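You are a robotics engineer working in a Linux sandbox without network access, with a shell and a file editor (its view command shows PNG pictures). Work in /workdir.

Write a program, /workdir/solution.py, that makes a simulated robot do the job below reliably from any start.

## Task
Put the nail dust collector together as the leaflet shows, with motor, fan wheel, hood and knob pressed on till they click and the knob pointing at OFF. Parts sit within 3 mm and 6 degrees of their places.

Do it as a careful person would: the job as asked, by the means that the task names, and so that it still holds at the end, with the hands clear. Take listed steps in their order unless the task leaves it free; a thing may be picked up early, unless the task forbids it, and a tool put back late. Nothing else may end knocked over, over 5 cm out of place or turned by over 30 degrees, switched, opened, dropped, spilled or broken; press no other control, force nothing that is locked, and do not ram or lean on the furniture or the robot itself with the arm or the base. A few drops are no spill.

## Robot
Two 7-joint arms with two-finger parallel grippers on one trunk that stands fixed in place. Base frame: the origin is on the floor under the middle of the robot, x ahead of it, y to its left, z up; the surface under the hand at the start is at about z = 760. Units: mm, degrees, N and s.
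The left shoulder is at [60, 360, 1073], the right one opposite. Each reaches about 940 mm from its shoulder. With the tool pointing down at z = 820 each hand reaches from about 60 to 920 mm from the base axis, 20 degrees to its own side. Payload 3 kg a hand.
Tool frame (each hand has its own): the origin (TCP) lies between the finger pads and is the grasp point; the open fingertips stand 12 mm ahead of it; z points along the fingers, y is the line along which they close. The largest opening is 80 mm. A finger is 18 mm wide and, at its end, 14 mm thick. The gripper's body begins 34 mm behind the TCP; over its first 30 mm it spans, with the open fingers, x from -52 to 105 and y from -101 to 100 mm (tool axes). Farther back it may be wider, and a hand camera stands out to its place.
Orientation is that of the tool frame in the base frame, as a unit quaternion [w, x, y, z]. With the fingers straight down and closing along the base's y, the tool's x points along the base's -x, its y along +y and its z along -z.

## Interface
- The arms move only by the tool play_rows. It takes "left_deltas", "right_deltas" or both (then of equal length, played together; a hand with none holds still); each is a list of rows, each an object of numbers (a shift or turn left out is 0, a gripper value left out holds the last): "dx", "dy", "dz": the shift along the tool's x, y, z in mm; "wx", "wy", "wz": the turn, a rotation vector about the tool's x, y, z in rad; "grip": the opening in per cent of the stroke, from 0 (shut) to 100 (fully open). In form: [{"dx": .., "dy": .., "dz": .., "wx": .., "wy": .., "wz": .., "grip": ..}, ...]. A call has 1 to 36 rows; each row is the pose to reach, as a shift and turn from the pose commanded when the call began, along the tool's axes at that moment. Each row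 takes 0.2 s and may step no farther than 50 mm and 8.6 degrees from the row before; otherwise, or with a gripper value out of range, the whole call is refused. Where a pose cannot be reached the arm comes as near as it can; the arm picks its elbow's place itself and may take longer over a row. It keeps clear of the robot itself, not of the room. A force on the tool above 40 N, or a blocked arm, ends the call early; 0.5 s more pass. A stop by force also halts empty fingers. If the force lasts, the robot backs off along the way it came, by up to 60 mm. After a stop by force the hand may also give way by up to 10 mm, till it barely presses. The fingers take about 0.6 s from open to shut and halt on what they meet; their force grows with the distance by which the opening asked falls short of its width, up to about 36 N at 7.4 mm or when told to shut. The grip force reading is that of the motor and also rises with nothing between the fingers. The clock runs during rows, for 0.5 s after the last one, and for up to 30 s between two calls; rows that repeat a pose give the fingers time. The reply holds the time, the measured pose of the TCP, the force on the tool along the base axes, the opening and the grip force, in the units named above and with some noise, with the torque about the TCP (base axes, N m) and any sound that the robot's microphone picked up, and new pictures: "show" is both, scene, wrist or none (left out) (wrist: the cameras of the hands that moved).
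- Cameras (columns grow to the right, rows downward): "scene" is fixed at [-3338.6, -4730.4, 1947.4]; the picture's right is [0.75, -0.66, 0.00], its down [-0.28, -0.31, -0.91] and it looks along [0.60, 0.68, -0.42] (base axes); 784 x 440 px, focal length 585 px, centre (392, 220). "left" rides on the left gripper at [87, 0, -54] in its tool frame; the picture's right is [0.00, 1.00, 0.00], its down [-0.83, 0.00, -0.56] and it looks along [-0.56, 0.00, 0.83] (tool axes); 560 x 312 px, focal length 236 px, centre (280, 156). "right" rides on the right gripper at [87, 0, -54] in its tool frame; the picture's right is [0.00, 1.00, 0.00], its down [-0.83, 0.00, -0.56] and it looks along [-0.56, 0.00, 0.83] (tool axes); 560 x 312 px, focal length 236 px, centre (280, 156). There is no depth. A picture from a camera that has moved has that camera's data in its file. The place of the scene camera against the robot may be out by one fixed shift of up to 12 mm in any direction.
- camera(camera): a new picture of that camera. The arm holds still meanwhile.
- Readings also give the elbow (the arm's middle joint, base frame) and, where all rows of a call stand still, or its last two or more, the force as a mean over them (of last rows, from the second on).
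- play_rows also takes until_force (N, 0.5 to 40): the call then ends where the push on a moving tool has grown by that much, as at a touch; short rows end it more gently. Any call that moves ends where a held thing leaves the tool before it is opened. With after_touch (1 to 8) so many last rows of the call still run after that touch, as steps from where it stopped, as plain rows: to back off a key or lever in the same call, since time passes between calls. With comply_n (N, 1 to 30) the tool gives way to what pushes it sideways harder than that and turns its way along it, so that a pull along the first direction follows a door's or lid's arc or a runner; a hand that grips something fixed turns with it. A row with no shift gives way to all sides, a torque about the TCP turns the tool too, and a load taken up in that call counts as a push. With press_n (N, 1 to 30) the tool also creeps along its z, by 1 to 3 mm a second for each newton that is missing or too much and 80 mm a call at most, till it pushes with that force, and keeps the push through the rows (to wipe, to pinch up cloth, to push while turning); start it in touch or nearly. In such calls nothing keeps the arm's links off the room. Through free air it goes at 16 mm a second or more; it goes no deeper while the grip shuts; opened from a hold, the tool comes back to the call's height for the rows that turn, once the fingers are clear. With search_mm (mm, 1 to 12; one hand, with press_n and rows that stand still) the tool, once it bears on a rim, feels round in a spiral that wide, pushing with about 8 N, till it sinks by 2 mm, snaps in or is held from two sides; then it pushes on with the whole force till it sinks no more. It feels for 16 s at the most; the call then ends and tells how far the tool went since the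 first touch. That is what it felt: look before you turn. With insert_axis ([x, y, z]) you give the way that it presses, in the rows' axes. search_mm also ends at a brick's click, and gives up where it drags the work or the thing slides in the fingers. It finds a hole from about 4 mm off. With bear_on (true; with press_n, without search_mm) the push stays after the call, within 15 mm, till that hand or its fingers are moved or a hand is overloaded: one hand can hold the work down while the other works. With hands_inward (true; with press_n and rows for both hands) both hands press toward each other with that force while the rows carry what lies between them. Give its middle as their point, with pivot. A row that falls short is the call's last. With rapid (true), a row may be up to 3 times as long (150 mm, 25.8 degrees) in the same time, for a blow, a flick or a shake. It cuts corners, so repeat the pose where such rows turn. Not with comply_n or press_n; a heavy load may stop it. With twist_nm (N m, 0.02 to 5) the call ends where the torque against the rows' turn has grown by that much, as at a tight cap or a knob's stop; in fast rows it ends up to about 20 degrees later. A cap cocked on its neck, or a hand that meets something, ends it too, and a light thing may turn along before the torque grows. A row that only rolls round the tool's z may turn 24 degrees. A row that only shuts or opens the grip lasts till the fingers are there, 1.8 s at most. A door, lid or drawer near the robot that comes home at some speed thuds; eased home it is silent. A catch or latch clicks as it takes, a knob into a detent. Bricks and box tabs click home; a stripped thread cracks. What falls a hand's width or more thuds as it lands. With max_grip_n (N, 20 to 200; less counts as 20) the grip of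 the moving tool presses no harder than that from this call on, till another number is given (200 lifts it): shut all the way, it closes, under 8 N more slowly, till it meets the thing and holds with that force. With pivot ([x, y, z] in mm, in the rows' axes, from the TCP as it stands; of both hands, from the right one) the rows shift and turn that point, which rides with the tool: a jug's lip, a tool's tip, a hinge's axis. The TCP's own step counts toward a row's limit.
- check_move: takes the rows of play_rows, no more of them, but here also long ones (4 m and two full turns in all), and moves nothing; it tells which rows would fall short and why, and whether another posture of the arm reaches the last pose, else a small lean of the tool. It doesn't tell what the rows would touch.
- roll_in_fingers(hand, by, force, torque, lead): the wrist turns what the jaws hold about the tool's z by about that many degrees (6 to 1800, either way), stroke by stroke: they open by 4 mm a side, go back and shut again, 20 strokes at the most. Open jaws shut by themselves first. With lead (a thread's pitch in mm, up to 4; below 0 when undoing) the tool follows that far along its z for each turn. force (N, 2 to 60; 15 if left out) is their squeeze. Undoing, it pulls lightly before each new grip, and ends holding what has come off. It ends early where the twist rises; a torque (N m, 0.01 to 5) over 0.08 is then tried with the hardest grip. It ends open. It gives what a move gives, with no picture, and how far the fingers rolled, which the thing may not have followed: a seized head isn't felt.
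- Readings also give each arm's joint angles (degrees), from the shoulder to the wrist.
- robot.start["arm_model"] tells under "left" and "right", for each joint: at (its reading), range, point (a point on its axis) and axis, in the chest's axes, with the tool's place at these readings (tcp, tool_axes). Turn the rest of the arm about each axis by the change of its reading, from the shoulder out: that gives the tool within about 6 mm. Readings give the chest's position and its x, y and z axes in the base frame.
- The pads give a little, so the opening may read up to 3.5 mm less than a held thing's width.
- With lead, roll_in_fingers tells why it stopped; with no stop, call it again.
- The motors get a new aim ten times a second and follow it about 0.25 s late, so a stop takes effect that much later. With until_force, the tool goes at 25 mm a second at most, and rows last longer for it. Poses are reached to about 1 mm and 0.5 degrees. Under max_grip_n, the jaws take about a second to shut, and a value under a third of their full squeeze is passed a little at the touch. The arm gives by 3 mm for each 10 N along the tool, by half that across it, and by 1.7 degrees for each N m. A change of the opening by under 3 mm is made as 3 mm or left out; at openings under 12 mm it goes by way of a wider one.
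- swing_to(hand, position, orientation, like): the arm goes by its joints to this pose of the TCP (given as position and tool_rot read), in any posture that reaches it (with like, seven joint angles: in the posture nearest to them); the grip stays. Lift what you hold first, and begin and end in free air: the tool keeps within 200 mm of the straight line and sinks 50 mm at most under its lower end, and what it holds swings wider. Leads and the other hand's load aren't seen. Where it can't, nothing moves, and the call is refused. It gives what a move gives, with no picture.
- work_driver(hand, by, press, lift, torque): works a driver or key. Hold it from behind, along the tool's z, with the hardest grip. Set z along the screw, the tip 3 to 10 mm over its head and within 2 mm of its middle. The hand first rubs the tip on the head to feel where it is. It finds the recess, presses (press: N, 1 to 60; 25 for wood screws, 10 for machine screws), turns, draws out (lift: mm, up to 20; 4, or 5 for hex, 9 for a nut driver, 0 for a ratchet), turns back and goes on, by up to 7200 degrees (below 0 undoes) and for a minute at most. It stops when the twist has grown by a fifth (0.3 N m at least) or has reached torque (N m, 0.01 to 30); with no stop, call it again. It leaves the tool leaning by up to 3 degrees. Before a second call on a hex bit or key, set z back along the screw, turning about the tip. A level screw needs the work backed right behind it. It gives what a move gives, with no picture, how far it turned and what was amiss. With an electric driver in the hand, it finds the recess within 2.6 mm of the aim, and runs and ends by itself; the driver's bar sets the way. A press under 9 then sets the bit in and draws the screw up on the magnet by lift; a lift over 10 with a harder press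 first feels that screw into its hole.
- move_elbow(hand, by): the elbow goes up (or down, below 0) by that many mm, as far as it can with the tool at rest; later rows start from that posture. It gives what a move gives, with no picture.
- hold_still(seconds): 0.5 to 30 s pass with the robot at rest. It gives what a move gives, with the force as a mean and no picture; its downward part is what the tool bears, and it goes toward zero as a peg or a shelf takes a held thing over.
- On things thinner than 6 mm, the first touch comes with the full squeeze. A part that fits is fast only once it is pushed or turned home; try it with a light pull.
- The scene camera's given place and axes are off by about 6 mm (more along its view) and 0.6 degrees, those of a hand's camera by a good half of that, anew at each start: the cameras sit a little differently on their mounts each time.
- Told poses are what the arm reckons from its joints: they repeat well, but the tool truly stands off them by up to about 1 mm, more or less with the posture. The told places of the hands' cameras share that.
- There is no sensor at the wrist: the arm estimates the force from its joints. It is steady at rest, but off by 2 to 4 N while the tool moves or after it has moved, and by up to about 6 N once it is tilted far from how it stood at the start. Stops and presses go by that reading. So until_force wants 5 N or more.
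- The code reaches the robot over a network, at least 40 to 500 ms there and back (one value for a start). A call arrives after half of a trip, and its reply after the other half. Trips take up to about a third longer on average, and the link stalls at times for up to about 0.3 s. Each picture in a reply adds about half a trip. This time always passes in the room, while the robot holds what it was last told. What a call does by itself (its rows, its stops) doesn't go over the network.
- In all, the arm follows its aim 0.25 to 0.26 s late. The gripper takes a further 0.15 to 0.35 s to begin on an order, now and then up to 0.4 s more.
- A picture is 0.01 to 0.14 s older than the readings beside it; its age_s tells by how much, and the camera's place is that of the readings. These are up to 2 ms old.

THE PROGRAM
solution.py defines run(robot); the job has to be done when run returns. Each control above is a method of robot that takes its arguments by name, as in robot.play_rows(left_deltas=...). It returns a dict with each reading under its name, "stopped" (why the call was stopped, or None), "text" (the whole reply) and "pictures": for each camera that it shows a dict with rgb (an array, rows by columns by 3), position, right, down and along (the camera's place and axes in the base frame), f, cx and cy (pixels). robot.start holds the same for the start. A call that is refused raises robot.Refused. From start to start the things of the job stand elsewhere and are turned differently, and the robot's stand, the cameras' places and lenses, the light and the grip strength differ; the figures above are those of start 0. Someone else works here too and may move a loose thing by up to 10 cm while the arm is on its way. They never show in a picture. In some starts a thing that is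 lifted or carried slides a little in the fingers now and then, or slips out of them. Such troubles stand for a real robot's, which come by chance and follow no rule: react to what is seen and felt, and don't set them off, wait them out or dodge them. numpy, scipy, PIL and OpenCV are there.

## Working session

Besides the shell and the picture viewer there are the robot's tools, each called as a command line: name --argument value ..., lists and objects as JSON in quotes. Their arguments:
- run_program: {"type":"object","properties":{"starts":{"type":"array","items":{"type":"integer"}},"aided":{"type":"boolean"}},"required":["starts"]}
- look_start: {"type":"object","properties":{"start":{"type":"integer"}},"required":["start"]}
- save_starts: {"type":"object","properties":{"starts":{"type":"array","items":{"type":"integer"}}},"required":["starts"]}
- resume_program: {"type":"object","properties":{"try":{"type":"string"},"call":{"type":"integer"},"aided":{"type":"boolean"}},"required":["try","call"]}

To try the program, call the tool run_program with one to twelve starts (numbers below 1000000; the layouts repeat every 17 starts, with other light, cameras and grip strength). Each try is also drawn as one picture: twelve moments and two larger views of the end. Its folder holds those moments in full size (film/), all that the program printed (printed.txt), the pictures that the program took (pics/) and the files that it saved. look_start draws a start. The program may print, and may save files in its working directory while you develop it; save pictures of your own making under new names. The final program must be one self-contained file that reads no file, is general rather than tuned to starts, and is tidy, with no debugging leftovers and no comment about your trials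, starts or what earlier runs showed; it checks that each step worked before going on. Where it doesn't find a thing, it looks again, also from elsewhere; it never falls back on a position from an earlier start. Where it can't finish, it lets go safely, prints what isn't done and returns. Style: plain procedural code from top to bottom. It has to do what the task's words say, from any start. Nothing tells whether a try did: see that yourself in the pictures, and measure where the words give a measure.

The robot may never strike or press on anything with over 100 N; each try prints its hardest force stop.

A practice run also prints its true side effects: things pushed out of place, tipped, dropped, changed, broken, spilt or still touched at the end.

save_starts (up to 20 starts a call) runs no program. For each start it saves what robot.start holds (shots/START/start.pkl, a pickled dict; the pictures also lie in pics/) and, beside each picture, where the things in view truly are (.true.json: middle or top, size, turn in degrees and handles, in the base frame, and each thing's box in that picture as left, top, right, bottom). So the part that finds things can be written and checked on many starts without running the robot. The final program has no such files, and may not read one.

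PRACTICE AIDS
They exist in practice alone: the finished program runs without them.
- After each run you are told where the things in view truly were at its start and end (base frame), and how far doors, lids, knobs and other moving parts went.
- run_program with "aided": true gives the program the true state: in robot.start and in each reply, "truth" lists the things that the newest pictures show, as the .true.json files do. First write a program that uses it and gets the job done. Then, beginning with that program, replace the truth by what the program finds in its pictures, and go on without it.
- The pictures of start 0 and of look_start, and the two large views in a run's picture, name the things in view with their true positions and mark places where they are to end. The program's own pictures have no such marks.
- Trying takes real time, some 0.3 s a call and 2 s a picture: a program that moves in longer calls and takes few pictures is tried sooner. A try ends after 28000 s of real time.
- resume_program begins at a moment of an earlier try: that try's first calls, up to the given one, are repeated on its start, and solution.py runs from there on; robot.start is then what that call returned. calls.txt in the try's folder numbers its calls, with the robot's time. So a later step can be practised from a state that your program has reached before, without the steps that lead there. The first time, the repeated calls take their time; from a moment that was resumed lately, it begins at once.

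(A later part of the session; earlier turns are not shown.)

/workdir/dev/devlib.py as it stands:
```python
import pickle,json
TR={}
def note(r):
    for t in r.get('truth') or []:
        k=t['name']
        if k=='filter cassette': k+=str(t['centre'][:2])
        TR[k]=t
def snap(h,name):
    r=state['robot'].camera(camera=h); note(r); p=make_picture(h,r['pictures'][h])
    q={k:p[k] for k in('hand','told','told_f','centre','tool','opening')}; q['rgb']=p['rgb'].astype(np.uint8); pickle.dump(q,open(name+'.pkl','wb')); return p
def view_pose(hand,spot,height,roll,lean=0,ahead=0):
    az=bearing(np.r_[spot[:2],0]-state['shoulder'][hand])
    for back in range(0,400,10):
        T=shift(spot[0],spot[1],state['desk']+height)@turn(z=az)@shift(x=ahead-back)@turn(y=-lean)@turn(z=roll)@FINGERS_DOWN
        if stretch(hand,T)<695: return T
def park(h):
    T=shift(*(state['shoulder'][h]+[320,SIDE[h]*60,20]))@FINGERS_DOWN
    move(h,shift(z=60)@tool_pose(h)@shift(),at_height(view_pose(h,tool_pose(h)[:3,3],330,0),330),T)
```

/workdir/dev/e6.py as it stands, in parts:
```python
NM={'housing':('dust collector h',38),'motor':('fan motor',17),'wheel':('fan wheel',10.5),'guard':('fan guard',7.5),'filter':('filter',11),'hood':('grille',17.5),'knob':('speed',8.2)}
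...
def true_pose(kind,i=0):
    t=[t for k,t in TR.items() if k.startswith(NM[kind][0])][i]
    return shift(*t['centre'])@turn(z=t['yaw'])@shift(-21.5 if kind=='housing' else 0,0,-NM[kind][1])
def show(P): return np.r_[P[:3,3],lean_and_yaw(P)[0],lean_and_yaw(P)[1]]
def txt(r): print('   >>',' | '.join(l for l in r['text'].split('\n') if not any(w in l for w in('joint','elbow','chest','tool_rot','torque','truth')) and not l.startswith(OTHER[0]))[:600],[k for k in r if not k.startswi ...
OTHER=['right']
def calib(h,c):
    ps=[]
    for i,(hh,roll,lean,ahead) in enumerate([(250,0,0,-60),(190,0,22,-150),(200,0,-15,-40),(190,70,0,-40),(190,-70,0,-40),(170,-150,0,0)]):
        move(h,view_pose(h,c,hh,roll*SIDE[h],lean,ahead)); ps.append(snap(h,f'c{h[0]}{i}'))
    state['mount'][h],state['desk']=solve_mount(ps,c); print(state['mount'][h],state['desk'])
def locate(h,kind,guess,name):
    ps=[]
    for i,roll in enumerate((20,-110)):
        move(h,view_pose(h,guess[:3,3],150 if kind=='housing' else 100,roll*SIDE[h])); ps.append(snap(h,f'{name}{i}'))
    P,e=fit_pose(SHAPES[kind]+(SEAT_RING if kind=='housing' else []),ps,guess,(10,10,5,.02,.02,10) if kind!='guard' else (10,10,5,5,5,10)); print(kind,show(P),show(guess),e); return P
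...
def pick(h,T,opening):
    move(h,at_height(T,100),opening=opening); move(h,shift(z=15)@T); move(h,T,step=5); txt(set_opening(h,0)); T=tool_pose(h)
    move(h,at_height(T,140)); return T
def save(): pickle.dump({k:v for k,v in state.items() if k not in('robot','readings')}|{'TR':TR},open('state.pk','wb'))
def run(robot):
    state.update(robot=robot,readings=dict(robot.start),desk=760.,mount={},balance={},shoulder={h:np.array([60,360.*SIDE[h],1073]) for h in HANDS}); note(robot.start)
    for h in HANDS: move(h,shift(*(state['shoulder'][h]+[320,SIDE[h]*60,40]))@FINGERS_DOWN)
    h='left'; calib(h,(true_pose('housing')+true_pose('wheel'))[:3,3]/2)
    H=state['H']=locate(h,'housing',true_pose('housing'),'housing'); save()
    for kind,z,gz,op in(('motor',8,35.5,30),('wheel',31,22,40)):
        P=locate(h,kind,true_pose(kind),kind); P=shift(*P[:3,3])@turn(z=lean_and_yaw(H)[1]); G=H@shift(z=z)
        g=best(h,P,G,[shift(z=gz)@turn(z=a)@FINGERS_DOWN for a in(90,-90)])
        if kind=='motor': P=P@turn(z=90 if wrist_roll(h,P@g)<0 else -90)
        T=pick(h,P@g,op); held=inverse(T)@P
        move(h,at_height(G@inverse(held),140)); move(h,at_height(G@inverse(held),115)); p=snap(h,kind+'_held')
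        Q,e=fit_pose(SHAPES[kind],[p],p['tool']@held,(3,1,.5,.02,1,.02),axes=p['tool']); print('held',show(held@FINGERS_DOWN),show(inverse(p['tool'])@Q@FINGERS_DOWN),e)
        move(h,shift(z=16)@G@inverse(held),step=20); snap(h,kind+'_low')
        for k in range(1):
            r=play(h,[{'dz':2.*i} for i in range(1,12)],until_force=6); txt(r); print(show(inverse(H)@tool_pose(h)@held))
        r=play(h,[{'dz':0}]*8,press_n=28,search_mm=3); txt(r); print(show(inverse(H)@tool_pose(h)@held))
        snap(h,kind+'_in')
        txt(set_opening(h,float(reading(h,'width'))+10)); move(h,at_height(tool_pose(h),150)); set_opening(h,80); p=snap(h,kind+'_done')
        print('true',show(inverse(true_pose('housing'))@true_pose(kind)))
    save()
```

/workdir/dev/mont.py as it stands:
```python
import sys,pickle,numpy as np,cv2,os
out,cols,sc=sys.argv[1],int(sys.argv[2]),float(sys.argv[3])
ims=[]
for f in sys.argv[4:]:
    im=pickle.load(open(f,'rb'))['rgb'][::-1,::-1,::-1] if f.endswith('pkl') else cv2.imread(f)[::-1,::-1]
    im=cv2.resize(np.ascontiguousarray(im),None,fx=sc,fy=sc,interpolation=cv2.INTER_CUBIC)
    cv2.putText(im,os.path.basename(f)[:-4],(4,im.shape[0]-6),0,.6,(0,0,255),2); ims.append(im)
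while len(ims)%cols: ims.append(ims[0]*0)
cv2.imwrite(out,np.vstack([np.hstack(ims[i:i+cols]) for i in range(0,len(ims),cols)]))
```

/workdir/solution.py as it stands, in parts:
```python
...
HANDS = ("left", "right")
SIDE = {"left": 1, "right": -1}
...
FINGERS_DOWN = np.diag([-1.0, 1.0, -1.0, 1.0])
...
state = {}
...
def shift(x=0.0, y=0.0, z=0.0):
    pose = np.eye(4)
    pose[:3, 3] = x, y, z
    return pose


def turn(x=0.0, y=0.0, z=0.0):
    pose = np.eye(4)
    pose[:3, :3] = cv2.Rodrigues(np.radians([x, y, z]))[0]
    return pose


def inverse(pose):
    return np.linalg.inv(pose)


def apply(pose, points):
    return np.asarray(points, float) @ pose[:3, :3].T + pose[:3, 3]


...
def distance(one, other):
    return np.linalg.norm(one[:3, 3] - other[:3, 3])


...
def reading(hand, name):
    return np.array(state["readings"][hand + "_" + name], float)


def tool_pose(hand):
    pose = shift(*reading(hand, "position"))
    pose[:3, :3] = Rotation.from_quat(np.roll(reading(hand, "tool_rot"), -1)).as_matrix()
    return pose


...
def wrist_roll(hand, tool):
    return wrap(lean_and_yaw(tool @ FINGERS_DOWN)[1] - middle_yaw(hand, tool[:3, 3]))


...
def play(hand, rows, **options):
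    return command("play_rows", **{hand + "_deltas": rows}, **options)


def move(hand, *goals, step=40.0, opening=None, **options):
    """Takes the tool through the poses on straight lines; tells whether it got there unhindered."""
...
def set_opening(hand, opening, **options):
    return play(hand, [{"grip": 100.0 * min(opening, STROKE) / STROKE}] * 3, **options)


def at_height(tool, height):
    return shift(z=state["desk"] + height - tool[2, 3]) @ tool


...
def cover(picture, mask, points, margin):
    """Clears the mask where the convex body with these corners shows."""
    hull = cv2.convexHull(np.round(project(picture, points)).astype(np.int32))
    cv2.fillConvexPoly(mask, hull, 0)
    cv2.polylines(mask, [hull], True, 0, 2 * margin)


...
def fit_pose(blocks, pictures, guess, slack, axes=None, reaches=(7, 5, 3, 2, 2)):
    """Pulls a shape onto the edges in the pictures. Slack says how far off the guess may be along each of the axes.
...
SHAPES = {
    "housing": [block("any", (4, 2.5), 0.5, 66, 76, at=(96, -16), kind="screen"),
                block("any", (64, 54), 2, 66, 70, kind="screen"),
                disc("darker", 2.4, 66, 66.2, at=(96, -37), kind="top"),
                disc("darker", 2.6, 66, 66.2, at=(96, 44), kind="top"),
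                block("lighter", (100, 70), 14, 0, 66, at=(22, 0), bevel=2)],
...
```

run_program --starts '[6]' --aided true

```text
start 6: the program ran to its end; ended at 125 s after 60 calls; force stops 0; side effects: none; picture: runs/011_start6/film.png
truly, at the start (base frame, mm): dust collector housing middle [668.0, 15.0, 801.0], turned -93.0 degrees; fan guard middle [714.0, 369.0, 784.0], turned 92.0 degrees; filter cassette middle [534.0, -345.0, 780.0], turned -96.0 degrees; filter cassette middle [634.0, -351.0, 780.0], turned -9.0 degrees; fan motor middle [626.0, 191.0, 786.0], turned 13.0 degrees; fan wheel middle [708.0, 201.0, 780.0], turned -95.0 degrees; grille hood middle [689.0, -215.0, 787.0], turned -86.0 degrees; speed knob middle [626.0, 249.0, 778.0], turned 90.0 degrees; teal parts board middle [675.0, 282.0, 770.0], turned -95.0 degrees; blue parts board middle [606.0, -257.0, 766.0], turned -99.0 degrees; practice nail middle [847.0, 144.0, 774.0], turned -99.0 degrees; practice nail middle [857.0, 229.0, 774.0], turned -93.0 degrees; gel brush middle [768.0, -93.0, 768.0], turned -99.0 degrees; cotton pad middle [779.0, -379.0, 767.0], its own corners [[746.0, -352.0, 766.0], [751.0, -402.0, 766.0], [812.0, -405.0, 766.0], [807.0, -355.0, 766.0]], 100% lying open; gel brush middle [802.0, -97.0, 768.0], turned -96.0 degrees; cotton pad middle [787.0, -310.0, 767.0], its own corners [[759.0, -279.0, 766.0], [755.0, -328.0, 766.0], [814.0, -342.0, 766.0], [819.0, -292.0, 766.0]], 100% lying open
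truly, at the end (base frame, mm): dust collector housing middle [643.0, 31.0, 801.0], turned -93.0 degrees; fan guard middle [714.0, 369.0, 784.0], turned 92.0 degrees; filter cassette middle [534.0, -345.0, 780.0], turned -96.0 degrees; filter cassette middle [634.0, -351.0, 780.0], turned -9.0 degrees; fan motor middle [671.0, 32.0, 793.0], turned 102.0 degrees; fan wheel middle [635.0, 49.0, 801.0], turned -85.0 degrees; grille hood middle [689.0, -215.0, 787.0], turned -86.0 degrees; speed knob middle [626.0, 249.0, 778.0], turned 90.0 degrees; gel brush middle [768.0, -93.0, 768.0], turned -99.0 degrees; gel brush middle [802.0, -97.0, 768.0], turned -96.0 degrees; practice nail middle [847.0, 144.0, 774.0], turned -99.0 degrees; gel brush middle [835.0, -101.0, 768.0], turned -97.0 degrees; teal parts board middle [675.0, 282.0, 770.0], turned -95.0 degrees; pink gel pot middle [908.0, -19.0, 772.0], turned -97.0 degrees; practice nail middle [857.0, 229.0, 774.0], turned -93.0 degrees; red polish pot middle [899.0, -99.0, 772.0], turned -97.0 degrees
truly, parts that move: acetone pump slides from 0 (shut) to 8 (open) mm: -0 at the start, -0 to -0 on the way, -0 at the end; pink curing lamp sixty second button slides from 0 (shut) to 3 (open) mm: -0 at the start, -0 to -0 on the way, -0 at the end; pink curing lamp thirty second button slides from 0 (shut) to 3 (open) mm: -0 at the start, -0 to -0 on the way, -0 at the end
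and): the force on the tool changed by as much as was asked; the commanded pose now lies on the row's line, as far along as the tool got ['stopped', 'text', 'clock', 'stopped in row 8 (left hand)', 'truth', 'pictures']
[ 0.4  0.7 14.  -0.   0.   0.1]
   >> clock: 81.6 | left_position: [665.1, 36.7, 812.5] | left_wrist_force: [0.0, -3.5, 7.5] | left_mean force: [1.0, -0.78, 7.16] | left_width: 5.2 | left_finger_force: 34.9 | the left tool went since the first touch: [-4.2, 1.0, 0.0] ['stopped', 'text', 'clock', 'the left tool went since the first touch', 'truth', 'pictures']
[-0.5 -4.  13.9 -0.2 -0.   0.4]
   >> clock: 84.2 | left_position: [665.1, 36.8, 812.6] | left_wrist_force: [1.3, -0.8, -0.3] | left_mean force: [1.3, -0.7, -0.19] | left_width: 15.1 | left_finger_force: 0.1 ['stopped', 'text', 'clock', 'truth', 'pictures']
true [  18.6   26.9   13.    -0.     0.  -168. ]
wheel [708.5 200.9 769.3   0.   -0.  -94.7] [708.  201.  769.5  -0.    0.  -95. ] [0.9 0.9]
   >> clock: 104.3 | left_position: [709.4, 199.8, 796.9] | left_wrist_force: [-1.1, -0.5, 11.1] | left_mean force: [-1.1, -0.91, 10.77] | left_width: 19.9 | left_finger_force: 34.7 ['stopped', 'text', 'clock', 'truth', 'pictures']
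held [ 1.1  1.6 27.6 -1.2  0.4 89.6] [ 0.6  0.1 27.  -1.2 -0.2 89.6] [0.6]
   >> clock: 112.0 | left_position: [671.0, 36.1, 844.7] | left_wrist_force: [0.4, 0.1, 2.7] | left_width: 20.4 | left_finger_force: 34.7 | stopped in row 3 (left hand): the force on the tool changed by as much as was asked; the commanded pose now lies on the row's line, as far along as the tool got ['stopped', 'text', 'clock', 'stopped in row 3 (left hand)', 'truth', 'pictures']
[-1.3  1.  53.5 -0.1 -0.   0.1]
   >> clock: 118.8 | left_position: [651.9, 38.8, 827.4] | left_wrist_force: [0.7, -0.7, 2.9] | left_mean force: [-3.43, 1.08, 13.79] | left_width: 20.6 | left_finger_force: 35.3 | the left tool went since the first touch: [-18.7, 2.8, -17.2] | stopped in row 8 (left hand): it sank and bears again, or is held from two sides; the commanded pose is now the measured one ['stopped', 'text', 'clock', 'the left tool went since the first touch', 'stopped in row 8 (left hand)', 'truth', 'pictures']
[ -2.9 -19.   36.3  -1.6  -0.2   0.1]
   >> clock: 121.0 | left_position: [651.8, 38.8, 827.4] | left_wrist_force: [2.4, -1.5, 1.1] | left_mean force: [2.41, -1.44, 1.14] | left_width: 30.7 | left_finger_force: 0.1 ['stopped', 'text', 'clock', 'truth', 'pictures']
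true [ 3.9 -8.9 27.5 -0.   0.   8. ]
```

```bash
cd /workdir && cut -c1-420 runs/011_start6/printed.txt | head -12; python3 dev/mont.py out/a.png 3 1 runs/011_start6/{housing0,motor_held,motor_low,motor_in,motor_done,wheel_held,wheel_low,wheel_in,wheel_done}.pkl; cat runs/011_start6/calls.txt | cut -c1-100 | head -70
```

```text
[ 0.2  2.2  1.7 -0.1  0.2  0.  -0. ] 763.0863298820009
housing [669.   35.9 763.6  -0.    0.  -93.2] [669.1  36.5 763.   -0.    0.  -93. ] [0.9 0.8]
motor [626.3 191.1 768.7  -0.   -0.   13.4] [626. 191. 769.  -0.   0.  13.] [0.5 0.6]
   >> clock: 53.9 | left_position: [626.4, 191.3, 803.8] | left_wrist_force: [1.7, -1.6, 0.4] | left_mean force: [1.67, -1.49, 0.41] | left_width: 5.2 | left_finger_force: 35.2 ['stopped', 'text', 'clock', 'truth', 'pictures']
held [-0.2 -0.1 35.1 -0.   0.  90. ] [-2.2 -0.  35.2  0.  -0.7 90. ] [0.8]
   >> clock: 64.3 | left_position: [669.6, 35.6, 812.6] | left_wrist_force: [1.5, -1.7, 1.1] | left_width: 5.2 | left_finger_force: 35.3 | stopped in row 8 (left hand): the force on the tool changed by as much as was asked; the commanded pose now lies on the row's line, as far along as the tool got ['stopped', 'text', 'clock', 'stopped in row 8 (left hand)', 'truth', 'pictures']
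[ 0.4  0.7 14.  -0.   0.   0.1]
   >> clock: 81.6 | left_position: [665.1, 36.7, 812.5] | left_wrist_force: [0.0, -3.5, 7.5] | left_mean force: [1.0, -0.78, 7.16] | left_width: 5.2 | left_finger_force: 34.9 | the left tool went since the first touch: [-4.2, 1.0, 0.0] ['stopped', 'text', 'clock', 'the left tool went since the first touch', 'truth', 'pictures']
[-0.5 -4.  13.9 -0.2 -0.   0.4]
   >> clock: 84.2 | left_position: [665.1, 36.8, 812.6] | left_wrist_force: [1.3, -0.8, -0.3] | left_mean force: [1.3, -0.7, -0.19] | left_width: 15.1 | left_finger_force: 0.1 ['stopped', 'text', 'clock', 'truth', 'pictures']
true [  18.6   26.9   13.    -0.     0.  -168. ]
wheel [708.5 200.9 769.3   0.   -0.  -94.7] [708.  201.  769.5  -0.    0.  -95. ] [0.9 0.9]
1 3.0 s play_rows
2 4.8 s play_rows
3 7.9 s play_rows
4 8.1 s camera
5 9.9 s play_rows
6 10.1 s camera
7 12.3 s play_rows
8 12.5 s camera
9 15.7 s play_rows
10 15.8 s camera
11 21.0 s play_rows
12 21.2 s camera
13 24.6 s play_rows
14 24.8 s camera
15 31.8 s play_rows
16 31.9 s camera
17 36.8 s play_rows
18 37.0 s camera
19 42.2 s play_rows
20 42.4 s camera
21 47.2 s play_rows
22 47.4 s camera
23 49.4 s play_rows
24 50.7 s play_rows
25 52.2 s play_rows
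26 53.9 s play_rows
27 55.3 s play_rows
28 58.9 s play_rows
29 59.9 s play_rows
30 60.1 s camera
31 61.8 s play_rows
32 62.0 s camera
33 64.3 s play_rows
34 81.6 s play_rows
35 81.8 s camera
36 84.2 s play_rows
37 85.7 s play_rows
38 87.6 s play_rows
39 87.8 s camera
40 89.8 s play_rows
41 90.0 s camera
42 94.8 s play_rows
43 95.0 s camera
44 99.6 s play_rows
45 100.9 s play_rows
46 102.6 s play_rows
47 104.3 s play_rows
48 105.8 s play_rows
49 107.7 s play_rows
50 108.8 s play_rows
51 109.0 s camera
52 110.4 s play_rows
53 110.6 s camera
54 112.0 s play_rows
55 118.8 s play_rows
56 119.0 s camera
57 121.0 s play_rows
58 122.5 s play_rows
59 124.4 s play_rows
60 124.6 s camera
```

View /workdir/out/a.png

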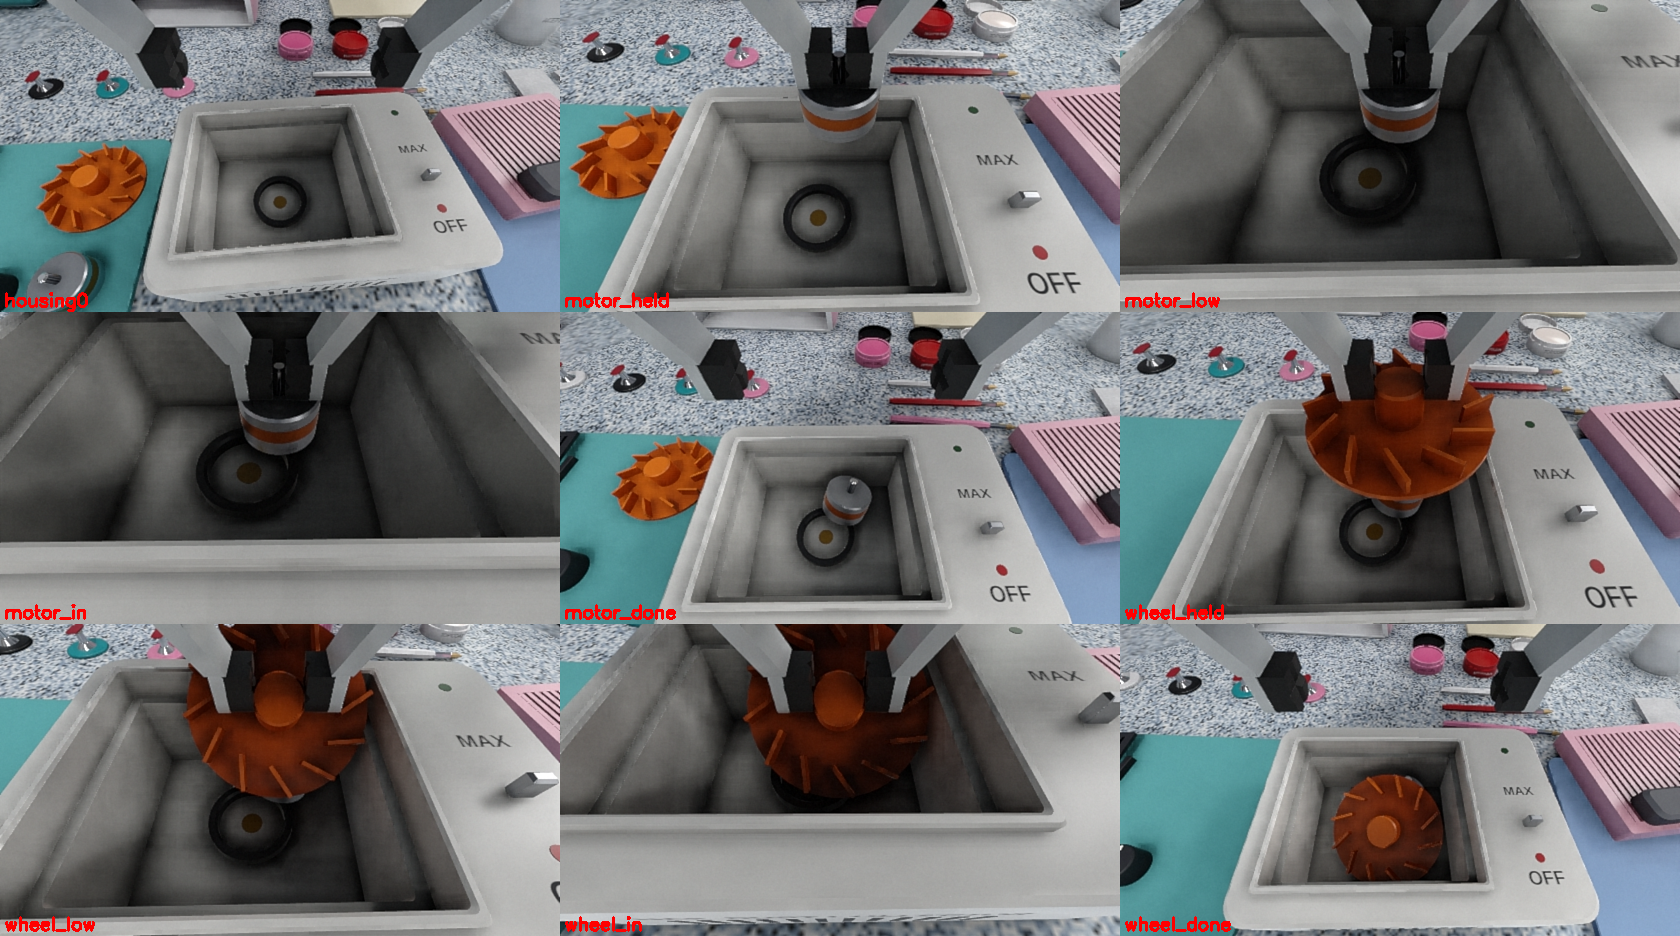

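```bash
cd /workdir && python3 - <<'E'
s=open('dev/e6.py').read()
s=s[:s.index('def run(robot)')]
s=s.replace("[:600],[k for k in r if not k.startswith(('left','right','chest'))])","[:600].replace('left_','').replace('right_',''))")
open('dev/lib1.py','w').write(s)
E
cat > dev/e7.py <<'E'
def refit(h,kind,held,name):
    p=snap(h,name)
    Q,e=fit_pose(SHAPES[kind],[p],p['tool']@held,(3,.3,.3,.02,1,.02 if kind!='knob' else 3),axes=p['tool']); new=inverse(p['tool'])@Q
    for b in SHAPES[kind]: cover(p,p['free'],apply(Q,b['rings'].reshape(-1,3)),3)
    H,e2=fit_pose(SHAPES['housing'],[p],state['H'],(10,10,.3,.02,.02,10))
    if e2[0]<.6 or distance(H,true_pose('housing'))>4: print('moved',e2); H,e2=fit_pose(SHAPES['housing'],[p],shift(z=state['H'][2,3]-true_pose('housing')[2,3])@true_pose('housing'),(10,10,.3,.02,.02,10))
    state['H']=H; print('held',show(held@FINGERS_DOWN),show(new@FINGERS_DOWN),e,'H',show(H),e2); return new
def do(h,kind,i,goal,grips,op,press,search=0,touch=12):
    name=kind+str(i); OTHER[0]='right' if h=='left' else 'left'; print('=====',name)
    P=locate(h,kind,START[kind][i],name+'v'); H=state['H']
    sym={'motor':range(0,360,30),'wheel':range(0,360,30),'guard':(0,180),'filter':(0,180)}.get(kind,(0,))
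    P,g=min([(P@turn(z=s),g) for s in sym for g in grips],key=lambda x:abs(wrist_roll(h,x[0]@x[1]))**2+abs(wrist_roll(h,H@goal@x[1]))**2)
    T=pick(h,P@g,op); held=inverse(T)@P
    over=lambda z:shift(z=z-goal[2,3])@state['H']@goal@inverse(held)
    move(h,over(115)); held=refit(h,kind,held,name+'_held'); move(h,over(90)); held=refit(h,kind,held,name+'_held2')
    if goal[2,3]+touch+4<88: move(h,over(goal[2,3]+touch+4),step=15)
    rel=lambda:print('   part at',show(inverse(state['H'])@tool_pose(h)@held))
    rel(); r=play(h,[{'dz':1.5*i} for i in range(1,int((touch+8)/1.5))],until_force=6); txt(r); rel()
    if press:
        r=play(h,[{'dz':0}]*12,press_n=press,**({'search_mm':search} if search else {})); txt(r); rel()
    held=refit(h,kind,held,name+'_in'); rel()
    txt(set_opening(h,float(reading(h,'width'))+(6 if kind in('filter','wheel') else 10))); move(h,at_height(tool_pose(h),160)); set_opening(h,80); p=snap(h,name+'_done')
    print('true',[show(inverse(true_pose('housing'))@true_pose(kind,-1))])
    Q,e=fit_pose(SHAPES[kind],[p],state['H']@goal,(3,3,3,.02,.02,3)); print('fit',show(inverse(state['H'])@Q),e); save()
def run(robot):
    state.update(robot=robot,readings=dict(robot.start),desk=760.,mount={},balance={},shoulder={h:np.array([60,360.*SIDE[h],1073]) for h in HANDS}); note(robot.start)
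    global START
    START={k:[true_pose(k,i) for i in range(2 if k=='filter' else 1)] for k in NM}
    for h in HANDS: move(h,shift(*(state['shoulder'][h]+[320,SIDE[h]*60,40]))@FINGERS_DOWN)
    h='left'; calib(h,(true_pose('housing')+true_pose('wheel'))[:3,3]/2)
    state['H']=locate(h,'housing',true_pose('housing'),'housing'); save()
    gr=lambda z,angles,y=0:[shift(0,y,z)@turn(z=a)@FINGERS_DOWN for a in angles]
    do(h,'motor',0,shift(z=8),gr(35.5,(90,-90)),30,28,touch=6)
    do(h,'wheel',0,shift(z=31),gr(28.5,(90,-90)),36,28,touch=11)
    do(h,'guard',0,shift(z=54),gr(17,(90,-90)),32,0,touch=16)
    park(h); h='right'; calib(h,true_pose('hood')[:3,3])
    do(h,'filter',0,shift(-34,0,57),gr(27,(90,-90)),66,0,touch=15)
    do(h,'filter',1,shift(34,0,57),gr(27,(90,-90)),66,0,touch=22)
    do(h,'hood',0,shift(0,0,66),gr(33,(0,180),-40),48,28,touch=14)
    park(h); h='left'
    do(h,'knob',0,shift(96,-16,66),gr(15,(0,180,90,-90)),44,28,touch=10)
E
cat src/*.py dev/devlib.py dev/lib1.py dev/e7.py > solution.py
```

```text
(no output)
```

run_program --starts '[6]' --aided true

```text
start 6: the program ran to its end; ended at 318 s after 176 calls; force stops 1, the hardest at 69 N; side effects: none; picture: runs/012_start6/film.png
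truly, at the start (base frame, mm): dust collector housing middle [668.0, 15.0, 801.0], turned -93.0 degrees; fan guard middle [714.0, 369.0, 784.0], turned 92.0 degrees; filter cassette middle [534.0, -345.0, 780.0], turned -96.0 degrees; filter cassette middle [634.0, -351.0, 780.0], turned -9.0 degrees; fan motor middle [626.0, 191.0, 786.0], turned 13.0 degrees; fan wheel middle [708.0, 201.0, 780.0], turned -95.0 degrees; grille hood middle [689.0, -215.0, 787.0], turned -86.0 degrees; speed knob middle [626.0, 249.0, 778.0], turned 90.0 degrees; teal parts board middle [675.0, 282.0, 770.0], turned -95.0 degrees; blue parts board middle [606.0, -257.0, 766.0], turned -99.0 degrees; practice nail middle [847.0, 144.0, 774.0], turned -99.0 degrees; practice nail middle [857.0, 229.0, 774.0], turned -93.0 degrees; gel brush middle [768.0, -93.0, 768.0], turned -99.0 degrees; cotton pad middle [779.0, -379.0, 767.0], its own corners [[746.0, -352.0, 766.0], [751.0, -402.0, 766.0], [812.0, -405.0, 766.0], [807.0, -355.0, 766.0]], 100% lying open; gel brush middle [802.0, -97.0, 768.0], turned -96.0 degrees; cotton pad middle [787.0, -310.0, 767.0], its own corners [[759.0, -279.0, 766.0], [755.0, -328.0, 766.0], [814.0, -342.0, 766.0], [819.0, -292.0, 766.0]], 100% lying open
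truly, at the end (base frame, mm): dust collector housing middle [666.0, 16.0, 801.0], turned -93.0 degrees; fan guard middle [668.0, 37.0, 825.0], turned 87.0 degrees; filter cassette middle [670.0, 71.0, 831.0], turned -93.0 degrees; filter cassette middle [622.0, -353.0, 780.0], turned -9.0 degrees; fan wheel middle [668.0, 37.0, 804.0], turned -35.0 degrees; grille hood middle [668.0, 43.0, 849.0], turned -94.0 degrees; speed knob middle [647.0, -58.0, 839.0], turned -93.0 degrees; gel brush middle [768.0, -93.0, 768.0], turned -99.0 degrees; gel brush middle [802.0, -97.0, 768.0], turned -96.0 degrees; gel brush middle [835.0, -101.0, 768.0], turned -97.0 degrees; blue parts board middle [606.0, -257.0, 766.0], turned -99.0 degrees; pink gel pot middle [908.0, -19.0, 772.0], turned -97.0 degrees; top coat pot middle [889.0, -178.0, 772.0], turned -97.0 degrees; practice nail middle [847.0, 144.0, 774.0], turned -99.0 degrees; cotton pad middle [787.0, -310.0, 767.0], its own corners [[759.0, -279.0, 766.0], [755.0, -328.0, 766.0], [814.0, -342.0, 766.0], [819.0, -292.0, 766.0]], 100% lying open; top coat pot lid middle [947.0, -189.0, 767.0], turned -97.0 degrees
truly, parts that move: acetone pump slides from 0 (shut) to 8 (open) mm: -0 at the start, -0 to -0 on the way, -0 at the end; pink curing lamp sixty second button slides from 0 (shut) to 3 (open) mm: -0 at the start, -0 to -0 on the way, -0 at the end; pink curing lamp thirty second button slides from 0 (shut) to 3 (open) mm: -0 at the start, -0 to -0 on the way, -0 at the end; pink curing lamp ten second button slides from 0 (shut) to 3 (open) mm: -0 at the start, -0 to -0 on the way, -0 at the end
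  0.4 67.2  0.  -0.1 -0. ]
   >> clock: 267.3 | position: [629.3, 38.2, 863.3] | wrist_force: [-6.6, -6.6, 28.9] | mean force: [-5.37, -5.52, 24.21] | width: 27.3 | finger_force: 34.6
   part at [ 0.1  0.9 66.4  0.5  0.1 -0.4]
moved [0.4]
held [  -0.1  -40.3   33.3    0.3   -0.2 -179.7] [  -0.3  -40.4   32.9    0.3   -0.3 -179.7] [0.8] H [669.   36.5 763.8   0.   -0.  -92.9] [0.4]
   part at [-0.1  0.8 66.7  0.5  0.1 -0.2]
   >> clock: 270.8 | position: [629.3, 38.5, 864.6] | wrist_force: [2.5, -0.2, -1.0] | mean force: [2.45, -0.27, -0.85] | width: 37.4 | finger_force: 0.0
true [array([-0.5, -0.2, 67.5, -0. ,  0. , -0. ])]
fit [ 0.5  0.3 67.4 -0.   0.  -0.4] [0.9]
===== knob0
knob [626.3 248.5 769.4   0.   -0.   90.3] [626.  249.  769.8  -0.    0.   90. ] [0.9 1. ]
   >> clock: 297.2 | position: [627.2, 248.5, 784.5] | wrist_force: [0.7, -0.9, 0.8] | mean force: [0.67, -0.83, 0.72] | width: 27.1 | finger_force: 34.9
moved [0.6]
held [  1.   -0.   15.1   0.2   0.2 -90.2] [  1.1  -0.4  15.1   0.2   0.  -88.5] [0.7] H [669.1  36.  763.8  -0.    0.  -93.1] [0.6]
moved [0.5]
held [  1.1  -0.4  15.1   0.2   0.  -88.5] [  0.9  -0.1  15.    0.2  -0.2 -89.7] [0.8] H [668.7  36.1 763.8  -0.   -0.  -93.1] [0.5]
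   part at [ 96.4 -16.   79.7  -0.1  -0.1  -0. ]
   >> clock: 310.0 | position: [646.9, -59.4, 852.8] | wrist_force: [0.7, -1.4, 0.9] | width: 27.1 | finger_force: 35.4 | stopped in row 7 (left hand): the force on the tool changed by as much as was asked; the commanded pose now lies on the row's line, as far along as the tool got
   part at [ 96.5 -15.7  74.   -0.1  -0.1  -0. ]
   >> clock: 312.8 | position: [647.5, -59.9, 843.6] | wrist_force: [-2.2, -1.5, 2.9] | mean force: [-5.14, 5.79, 22.36] | width: 27.1 | finger_force: 35.1 | stops so far: 1, the hardest at 69 N | stopped in row 11 (left hand): the force on the tool passed its limit at 69 N (the readings are from after the stop); the commanded pose is now the measured one
   part at [ 97.  -15.   64.8  -0.1  -0.1  -0. ]
moved [0.5]
held [  0.9  -0.1  15.    0.2  -0.2 -89.7] [ -1.1  -0.1  15.    0.2  -0.3 -90. ] [0.4] H [667.6  35.5 763.7   0.   -0.  -92.9] [0.6]
   part at [ 96.4 -16.2  64.9  -0.2  -0.1   0.1]
   >> clock: 315.0 | position: [647.2, -62.1, 844.1] | wrist_force: [0.6, -6.7, 1.7] | mean force: [-0.47, -4.26, 1.86] | width: 36.1 | finger_force: 0.1 | stops so far: 1, the hardest at 69 N
true [array([ 96.4, -15.1,  67.8,  -0. ,   0. ,  -0. ])]
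fit [ 94.6 -16.5  66.2  -0.   -0.   -0.2] [1.]
```

```bash
cd /workdir && sed 's/the commanded pose now lies.*//; s/the force on the tool changed by as much as was asked/UF/; s/clock: [0-9.]* | //' runs/012_start6/printed.txt | cut -c1-330 | head -88; python3 dev/mont.py out/a.png 3 1 runs/012_start6/{motor0,wheel0,guard0,filter0}_{held,in,done}.pkl; python3 dev/mont.py out/b.png 3 1 runs/012_start6/{filter1v0,filter1v1,filter1_held}.pkl runs/012_start6/{hood0,knob0}_{held,in,done}.pkl
```

```text
[ 0.2  2.2  1.7 -0.1  0.2  0.  -0. ] 763.0863298820009
housing [669.   35.9 763.5  -0.    0.  -93.2] [669.1  36.5 763.   -0.    0.  -93. ] [0.9 0.7]
===== motor0
motor [626.3 191.  768.6  -0.   -0.   13.2] [626. 191. 769.  -0.   0.  13.] [0.5 0.6]
   >> position: [626.4, 190.4, 804.3] | wrist_force: [2.5, -0.5, 0.3] | mean force: [2.28, -0.46, 0.15] | width: 5.0 | finger_force: 35.2
held [ 0.5  0.3 35.7  0.1 -0.  90.3] [-1.5  0.1 35.7  0.1 -0.5 90.3] [0.8] H [669.   36.  763.7  -0.   -0.  -93.2] [0.9]
held [-1.5  0.1 35.7  0.1 -0.5 90.3] [-1.3  0.1 35.8  0.1 -1.2 90.3] [0.8] H [669.1  36.2 763.7  -0.   -0.  -93.2] [0.8]
   part at [ 0.4 -0.1 17.6  0.2  0.1  0.6]
   >> position: [669.2, 35.9, 811.5] | wrist_force: [2.1, -0.7, -0.4] | width: 5.0 | finger_force: 35.3 | stopped in row 8 (left hand): UF; 
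   part at [-0.   1.  12.   0.3  0.1  0.6]
   >> position: [669.5, 36.2, 805.7] | wrist_force: [-3.3, 5.4, 26.4] | mean force: [-2.01, 4.59, 22.68] | width: 5.0 | finger_force: 34.9 | heard: snap
   part at [-0.2  1.5  6.2  0.8 -0.1  0.7]
held [-1.3  0.1 35.8  0.1 -1.2 90.3] [-0.6  0.1 35.8  0.1 -1.1 90.3] [0.1] H [669.5  39.5 763.7  -0.   -0.  -93.2] [1.]
   part at [ 3.2  0.6  6.2  0.8 -0.1  0.7]
   >> position: [669.5, 36.2, 805.7] | wrist_force: [2.3, -1.0, 0.6] | mean force: [2.4, -0.94, 0.76] | width: 15.1 | finger_force: 0.1
true [array([  0.5,  -0.1,   8. ,  -0. ,   0. , 148. ])]
fit [ 3.3 -2.  10.2  0.   0.  -0. ] [0.9]
===== wheel0
wheel [708.5 200.8 769.4   0.   -0.  -94.5] [708.  201.  769.5  -0.    0.  -95. ] [0.9 0.9]
   >> position: [709.1, 201.0, 797.9] | wrist_force: [2.1, -1.7, 0.7] | mean force: [2.09, -1.61, 0.62] | width: 20.4 | finger_force: 35.3
held [ 0.1 -0.6 28.5 -0.1 -0.1 89.9] [-0.6  0.  28.4 -0.1 -0.4 89.9] [0.7] H [668.9  36.1 763.7  -0.   -0.  -93.1] [0.9]
held [-0.6  0.  28.4 -0.1 -0.4 89.9] [ 0.4 -0.3 28.5 -0.1 -0.1 89.9] [0.8] H [668.5  36.  763.6  -0.   -0.  -93.1] [0.8]
   part at [-0.   0.1 45.7  0.1  0.3 -0.2]
   >> position: [669.0, 35.9, 831.7] | wrist_force: [1.7, -0.7, 1.0] | width: 20.4 | finger_force: 35.1 | stopped in row 8 (left hand): UF; 
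   part at [ 0.3  0.  39.5  0.1  0.3 -0.2]
   >> position: [669.4, 36.0, 820.6] | wrist_force: [-11.0, 5.0, 27.3] | mean force: [-7.96, 3.75, 21.49] | width: 20.4 | finger_force: 35.2 | heard: snap
   part at [ 0.2  0.6 28.4  0.4  0.3 -0.2]
held [ 0.4 -0.3 28.5 -0.1 -0.1 89.9] [-1.7 -0.3 28.4 -0.1 -0.6 89.9] [0.3] H [669.5  38.5 763.6  -0.   -0.  -93.1] [0.8]
   part at [ 2.7  2.  28.6  0.9  0.3 -0.2]
   >> position: [669.3, 36.1, 820.6] | wrist_force: [1.5, -1.2, -0.7] | mean force: [1.4, -1.34, -0.12] | width: 26.5 | finger_force: 0.2
true [array([ 0.5, -0.1, 30.5, -0. ,  0. , 58. ])]
fit [ 2.5 -0.5 31.   0.   0.  -0. ] [0.7]
===== guard0
guard [714.8 368.7 776.3   0.1   0.1  92.3] [714.  369.  776.5  -0.    0.   92. ] [0.8 0.8]
   >> position: [715.0, 368.6, 793.4] | wrist_force: [0.9, -1.5, 1.1] | mean force: [0.86, -1.5, 1.0] | width: 13.0 | finger_force: 35.1
held [ 0.2  0.1 17.1 -0.2  0.2 90.1] [ 0.9 -0.  17.7 -0.2  0.2 90.1] [0.9] H [668.8  36.3 763.7  -0.   -0.  -93.1] [0.9]
held [ 0.9 -0.  17.7 -0.2  0.2 90.1] [ 0.5  0.2 17.3 -0.2  0.1 90.1] [0.8] H [668.9  36.3 763.7  -0.   -0.  -93.1] [0.9]
   part at [-0.3 -0.1 74.7  0.2 -0.   0.3]
   >> position: [669.0, 36.1, 834.5] | wrist_force: [0.6, 0.8, 2.7] | width: 13.0 | finger_force: 35.1 | stopped in row 15 (left hand): UF; 
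   part at [ 0.  -0.2 53.5  0.1  0.1  0.3]
held [ 0.5  0.2 17.3 -0.2  0.1 90.1] [-1.6  0.  17.2 -0.2  0.6 90.1] [0.7] H [669.   36.1 763.7  -0.   -0.  -92.9] [0.7]
   part at [-0.   1.6 53.6 -0.4  0.1  0.2]
   >> position: [669.0, 36.1, 834.4] | wrist_force: [0.9, 0.3, 0.9] | mean force: [0.95, 0.31, 0.99] | width: 23.1 | finger_force: 0.1
true [array([  0.5,  -0.1,  54.5,  -0. ,   0. , 180. ])]
fit [ 0.2  2.9 53.7  0.   0.  -0. ] [0.7]
[-0.4 -2.9 -6.5  0.2  0.4 -0.   0. ] 763.3180837518662
===== filter0
filter [ 534.2 -345.3  769.1   -0.     0.   -95.6] [ 534. -345.  769.   -0.    0.  -96.] [0.9 0.7]
   >> position: [534.4, -345.6, 796.8] | wrist_force: [2.1, -0.8, -0.5] | mean force: [2.1, -0.83, -0.55] | width: 50.8 | finger_force: 34.1
held [ 0.2  0.3 27.7 -0.  -0.1 90.4] [ 1.2 -0.4 27.9 -0.   0.4 90.4] [0.7] H [668.7  35.9 763.7  -0.   -0.  -93.2] [0.9]
held [ 1.2 -0.4 27.9 -0.   0.4 90.4] [ 0.7 -0.4 27.8 -0.   0.5 90.4] [0.7] H [669.1  36.2 763.8  -0.   -0.  -93.3] [0.9]
   part at [-33.4   0.   75.9   0.   -0.4   0.3]
   >> position: [672.1, 70.8, 847.9] | wrist_force: [1.1, -0.7, 4.3] | width: 50.8 | finger_force: 35.2
   part at [-34.2   0.4  56.3  -0.1  -0.2   0.2]
held [ 0.7 -0.4 27.8 -0.   0.5 90.4] [ 0.6 -0.  27.9 -0.   0.2 90.4] [0.6] H [669.7  36.7 763.5  -0.   -0.  -93.2] [0.8]
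   part at [-34.    0.1  56.5   0.2  -0.2   0.1]
   >> position: [671.6, 70.7, 846.6] | wrist_force: [1.4, -0.4, 1.0] | mean force: [1.3, -0.44, 1.75] | width: 56.9 | finger_force: 0.0
true [array([-34.6,   0.1,  57. ,  -0. ,   0. ,  -0. ])]
fit [-33.8  -0.4  57.1   0.   -0.   -0.3] [0.7]
===== filter1
filter [ 634.1 -351.1  769.4    0.     0.    -9.5] [ 634. -351.  769.   -0.    0.   -9.] [0.8 0.8]
   >> position: [635.2, -351.0, 803.7] | wrist_force: [-1.1, -1.4, 14.1] | mean force: [-0.68, -1.01, 14.28] | width: 0.0 | finger_force: 27.6
held [ 0.3  1.2 34.3 -0.2  0.  89.9] [ 3.5  1.1 34.3 -0.2  0.3 89.9] [0.1] H [669.1  36.3 763.8  -0.   -0.  -93.3] [0.9]
held [ 3.5  1.1 34.3 -0.2  0.3 89.9] [ 4.5  1.1 34.3 -0.2  0.2 89.9] [0.] H [669.   36.2 763.9  -0.   -0.  -93.3] [0.8]
   part at [33.7 -0.4 84.1  0.1  0.1  0.3]
   >> position: [671.6, 0.7, 854.1] | wrist_force: [1.6, -0.6, -0.2] | width: 0.0 | finger_force: 27.2
   part at [34.2  0.2 55.9 -0.   0.1  0.3]
held [ 4.5  1.1 34.3 -0.2  0.2 89.9] [ 6.   1.8 34.5 -0.2 -0.3 89.9] [0.3] H [669.2  35.9 763.8  -0.   -0.  -93.2] [0.6]
   part at [33.3 -1.4 55.8  0.6  0.1  0.2]
   >> position: [671.5, 0.6, 854.0] | wrist_force: [1.6, -0.4, -0.2] | mean force: [1.75, -0.48, -0.28] | width: 6.1 | finger_force: 0.1
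true [array([-34.6,   0.1,  57. ,  -0. ,   0. ,  -0. ])]
fit [33.8 -1.4 53.6 -0.   0.  -0.2] [0.4]
===== hood0
hood [ 689.2 -215.6  769.7    0.     0.   -86.5] [ 689.  -215.   769.5   -0.     0.   -86. ] [0.8 0.9]
   >> position: [648.9, -218.2, 803.2] | wrist_force: [3.1, -1.6, -0.3] | mean force: [2.65, -1.58, -0.17] | width: 27.3 | finger_force: 35.4
held [  -0.   -40.6   33.3    0.3   -0.2 -179.7] [   0.   -40.3   33.2    0.3   -0.2 -179.7] [0.7] H [669.4  35.9 763.8  -0.   -0.  -93.5] [0.9]
moved [0.6]
held [   0.   -40.3   33.2    0.3   -0.2 -179.7] [  -0.1  -40.3   33.3    0.3   -0.2 -179.7] [0.8] H [668.8  36.5 763.8  -0.   -0.  -92.7] [0.5]
   part at [-0.   0.1 83.3 -0.1 -0.  -0. ]
   >> position: [629.0, 37.8, 864.5] | wrist_force: [1.6, -1.0, 0.2] | width: 27.3 | finger_force: 35.1 | stopped in row 13 (right hand): UF; 
   part at [ 0.4  0.4 67.2  0.  -0.1 -0. ]
   >> position: [629.3, 38.2, 863.3] | wrist_force: [-6.6, -6.6, 28.9] | mean force: [-5.37, -5.52, 24.21] | width: 27.3 | finger_force: 34.6
   part at [ 0.1  0.9 66.4  0.5  0.1 -0.4]
moved [0.4]
held [  -0.1  -40.3   33.3    0.3   -0.2 -179.7] [  -0.3  -40.4   32.9    0.3   -0.3 -179.7] [0.8] H [669.   36.5 763.8   0.   -0.  -92.9] [0.4]
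   part at [-0.1  0.8 66.7  0.5  0.1 -0.2]
   >> position: [629.3, 38.5, 864.6] | wrist_force: [2.5, -0.2, -1.0] | mean force: [2.45, -0.27, -0.85] | width: 37.4 | finger_force: 0.0
true [array([-0.5, -0.2, 67.5, -0. ,  0. , -0. ])]
```

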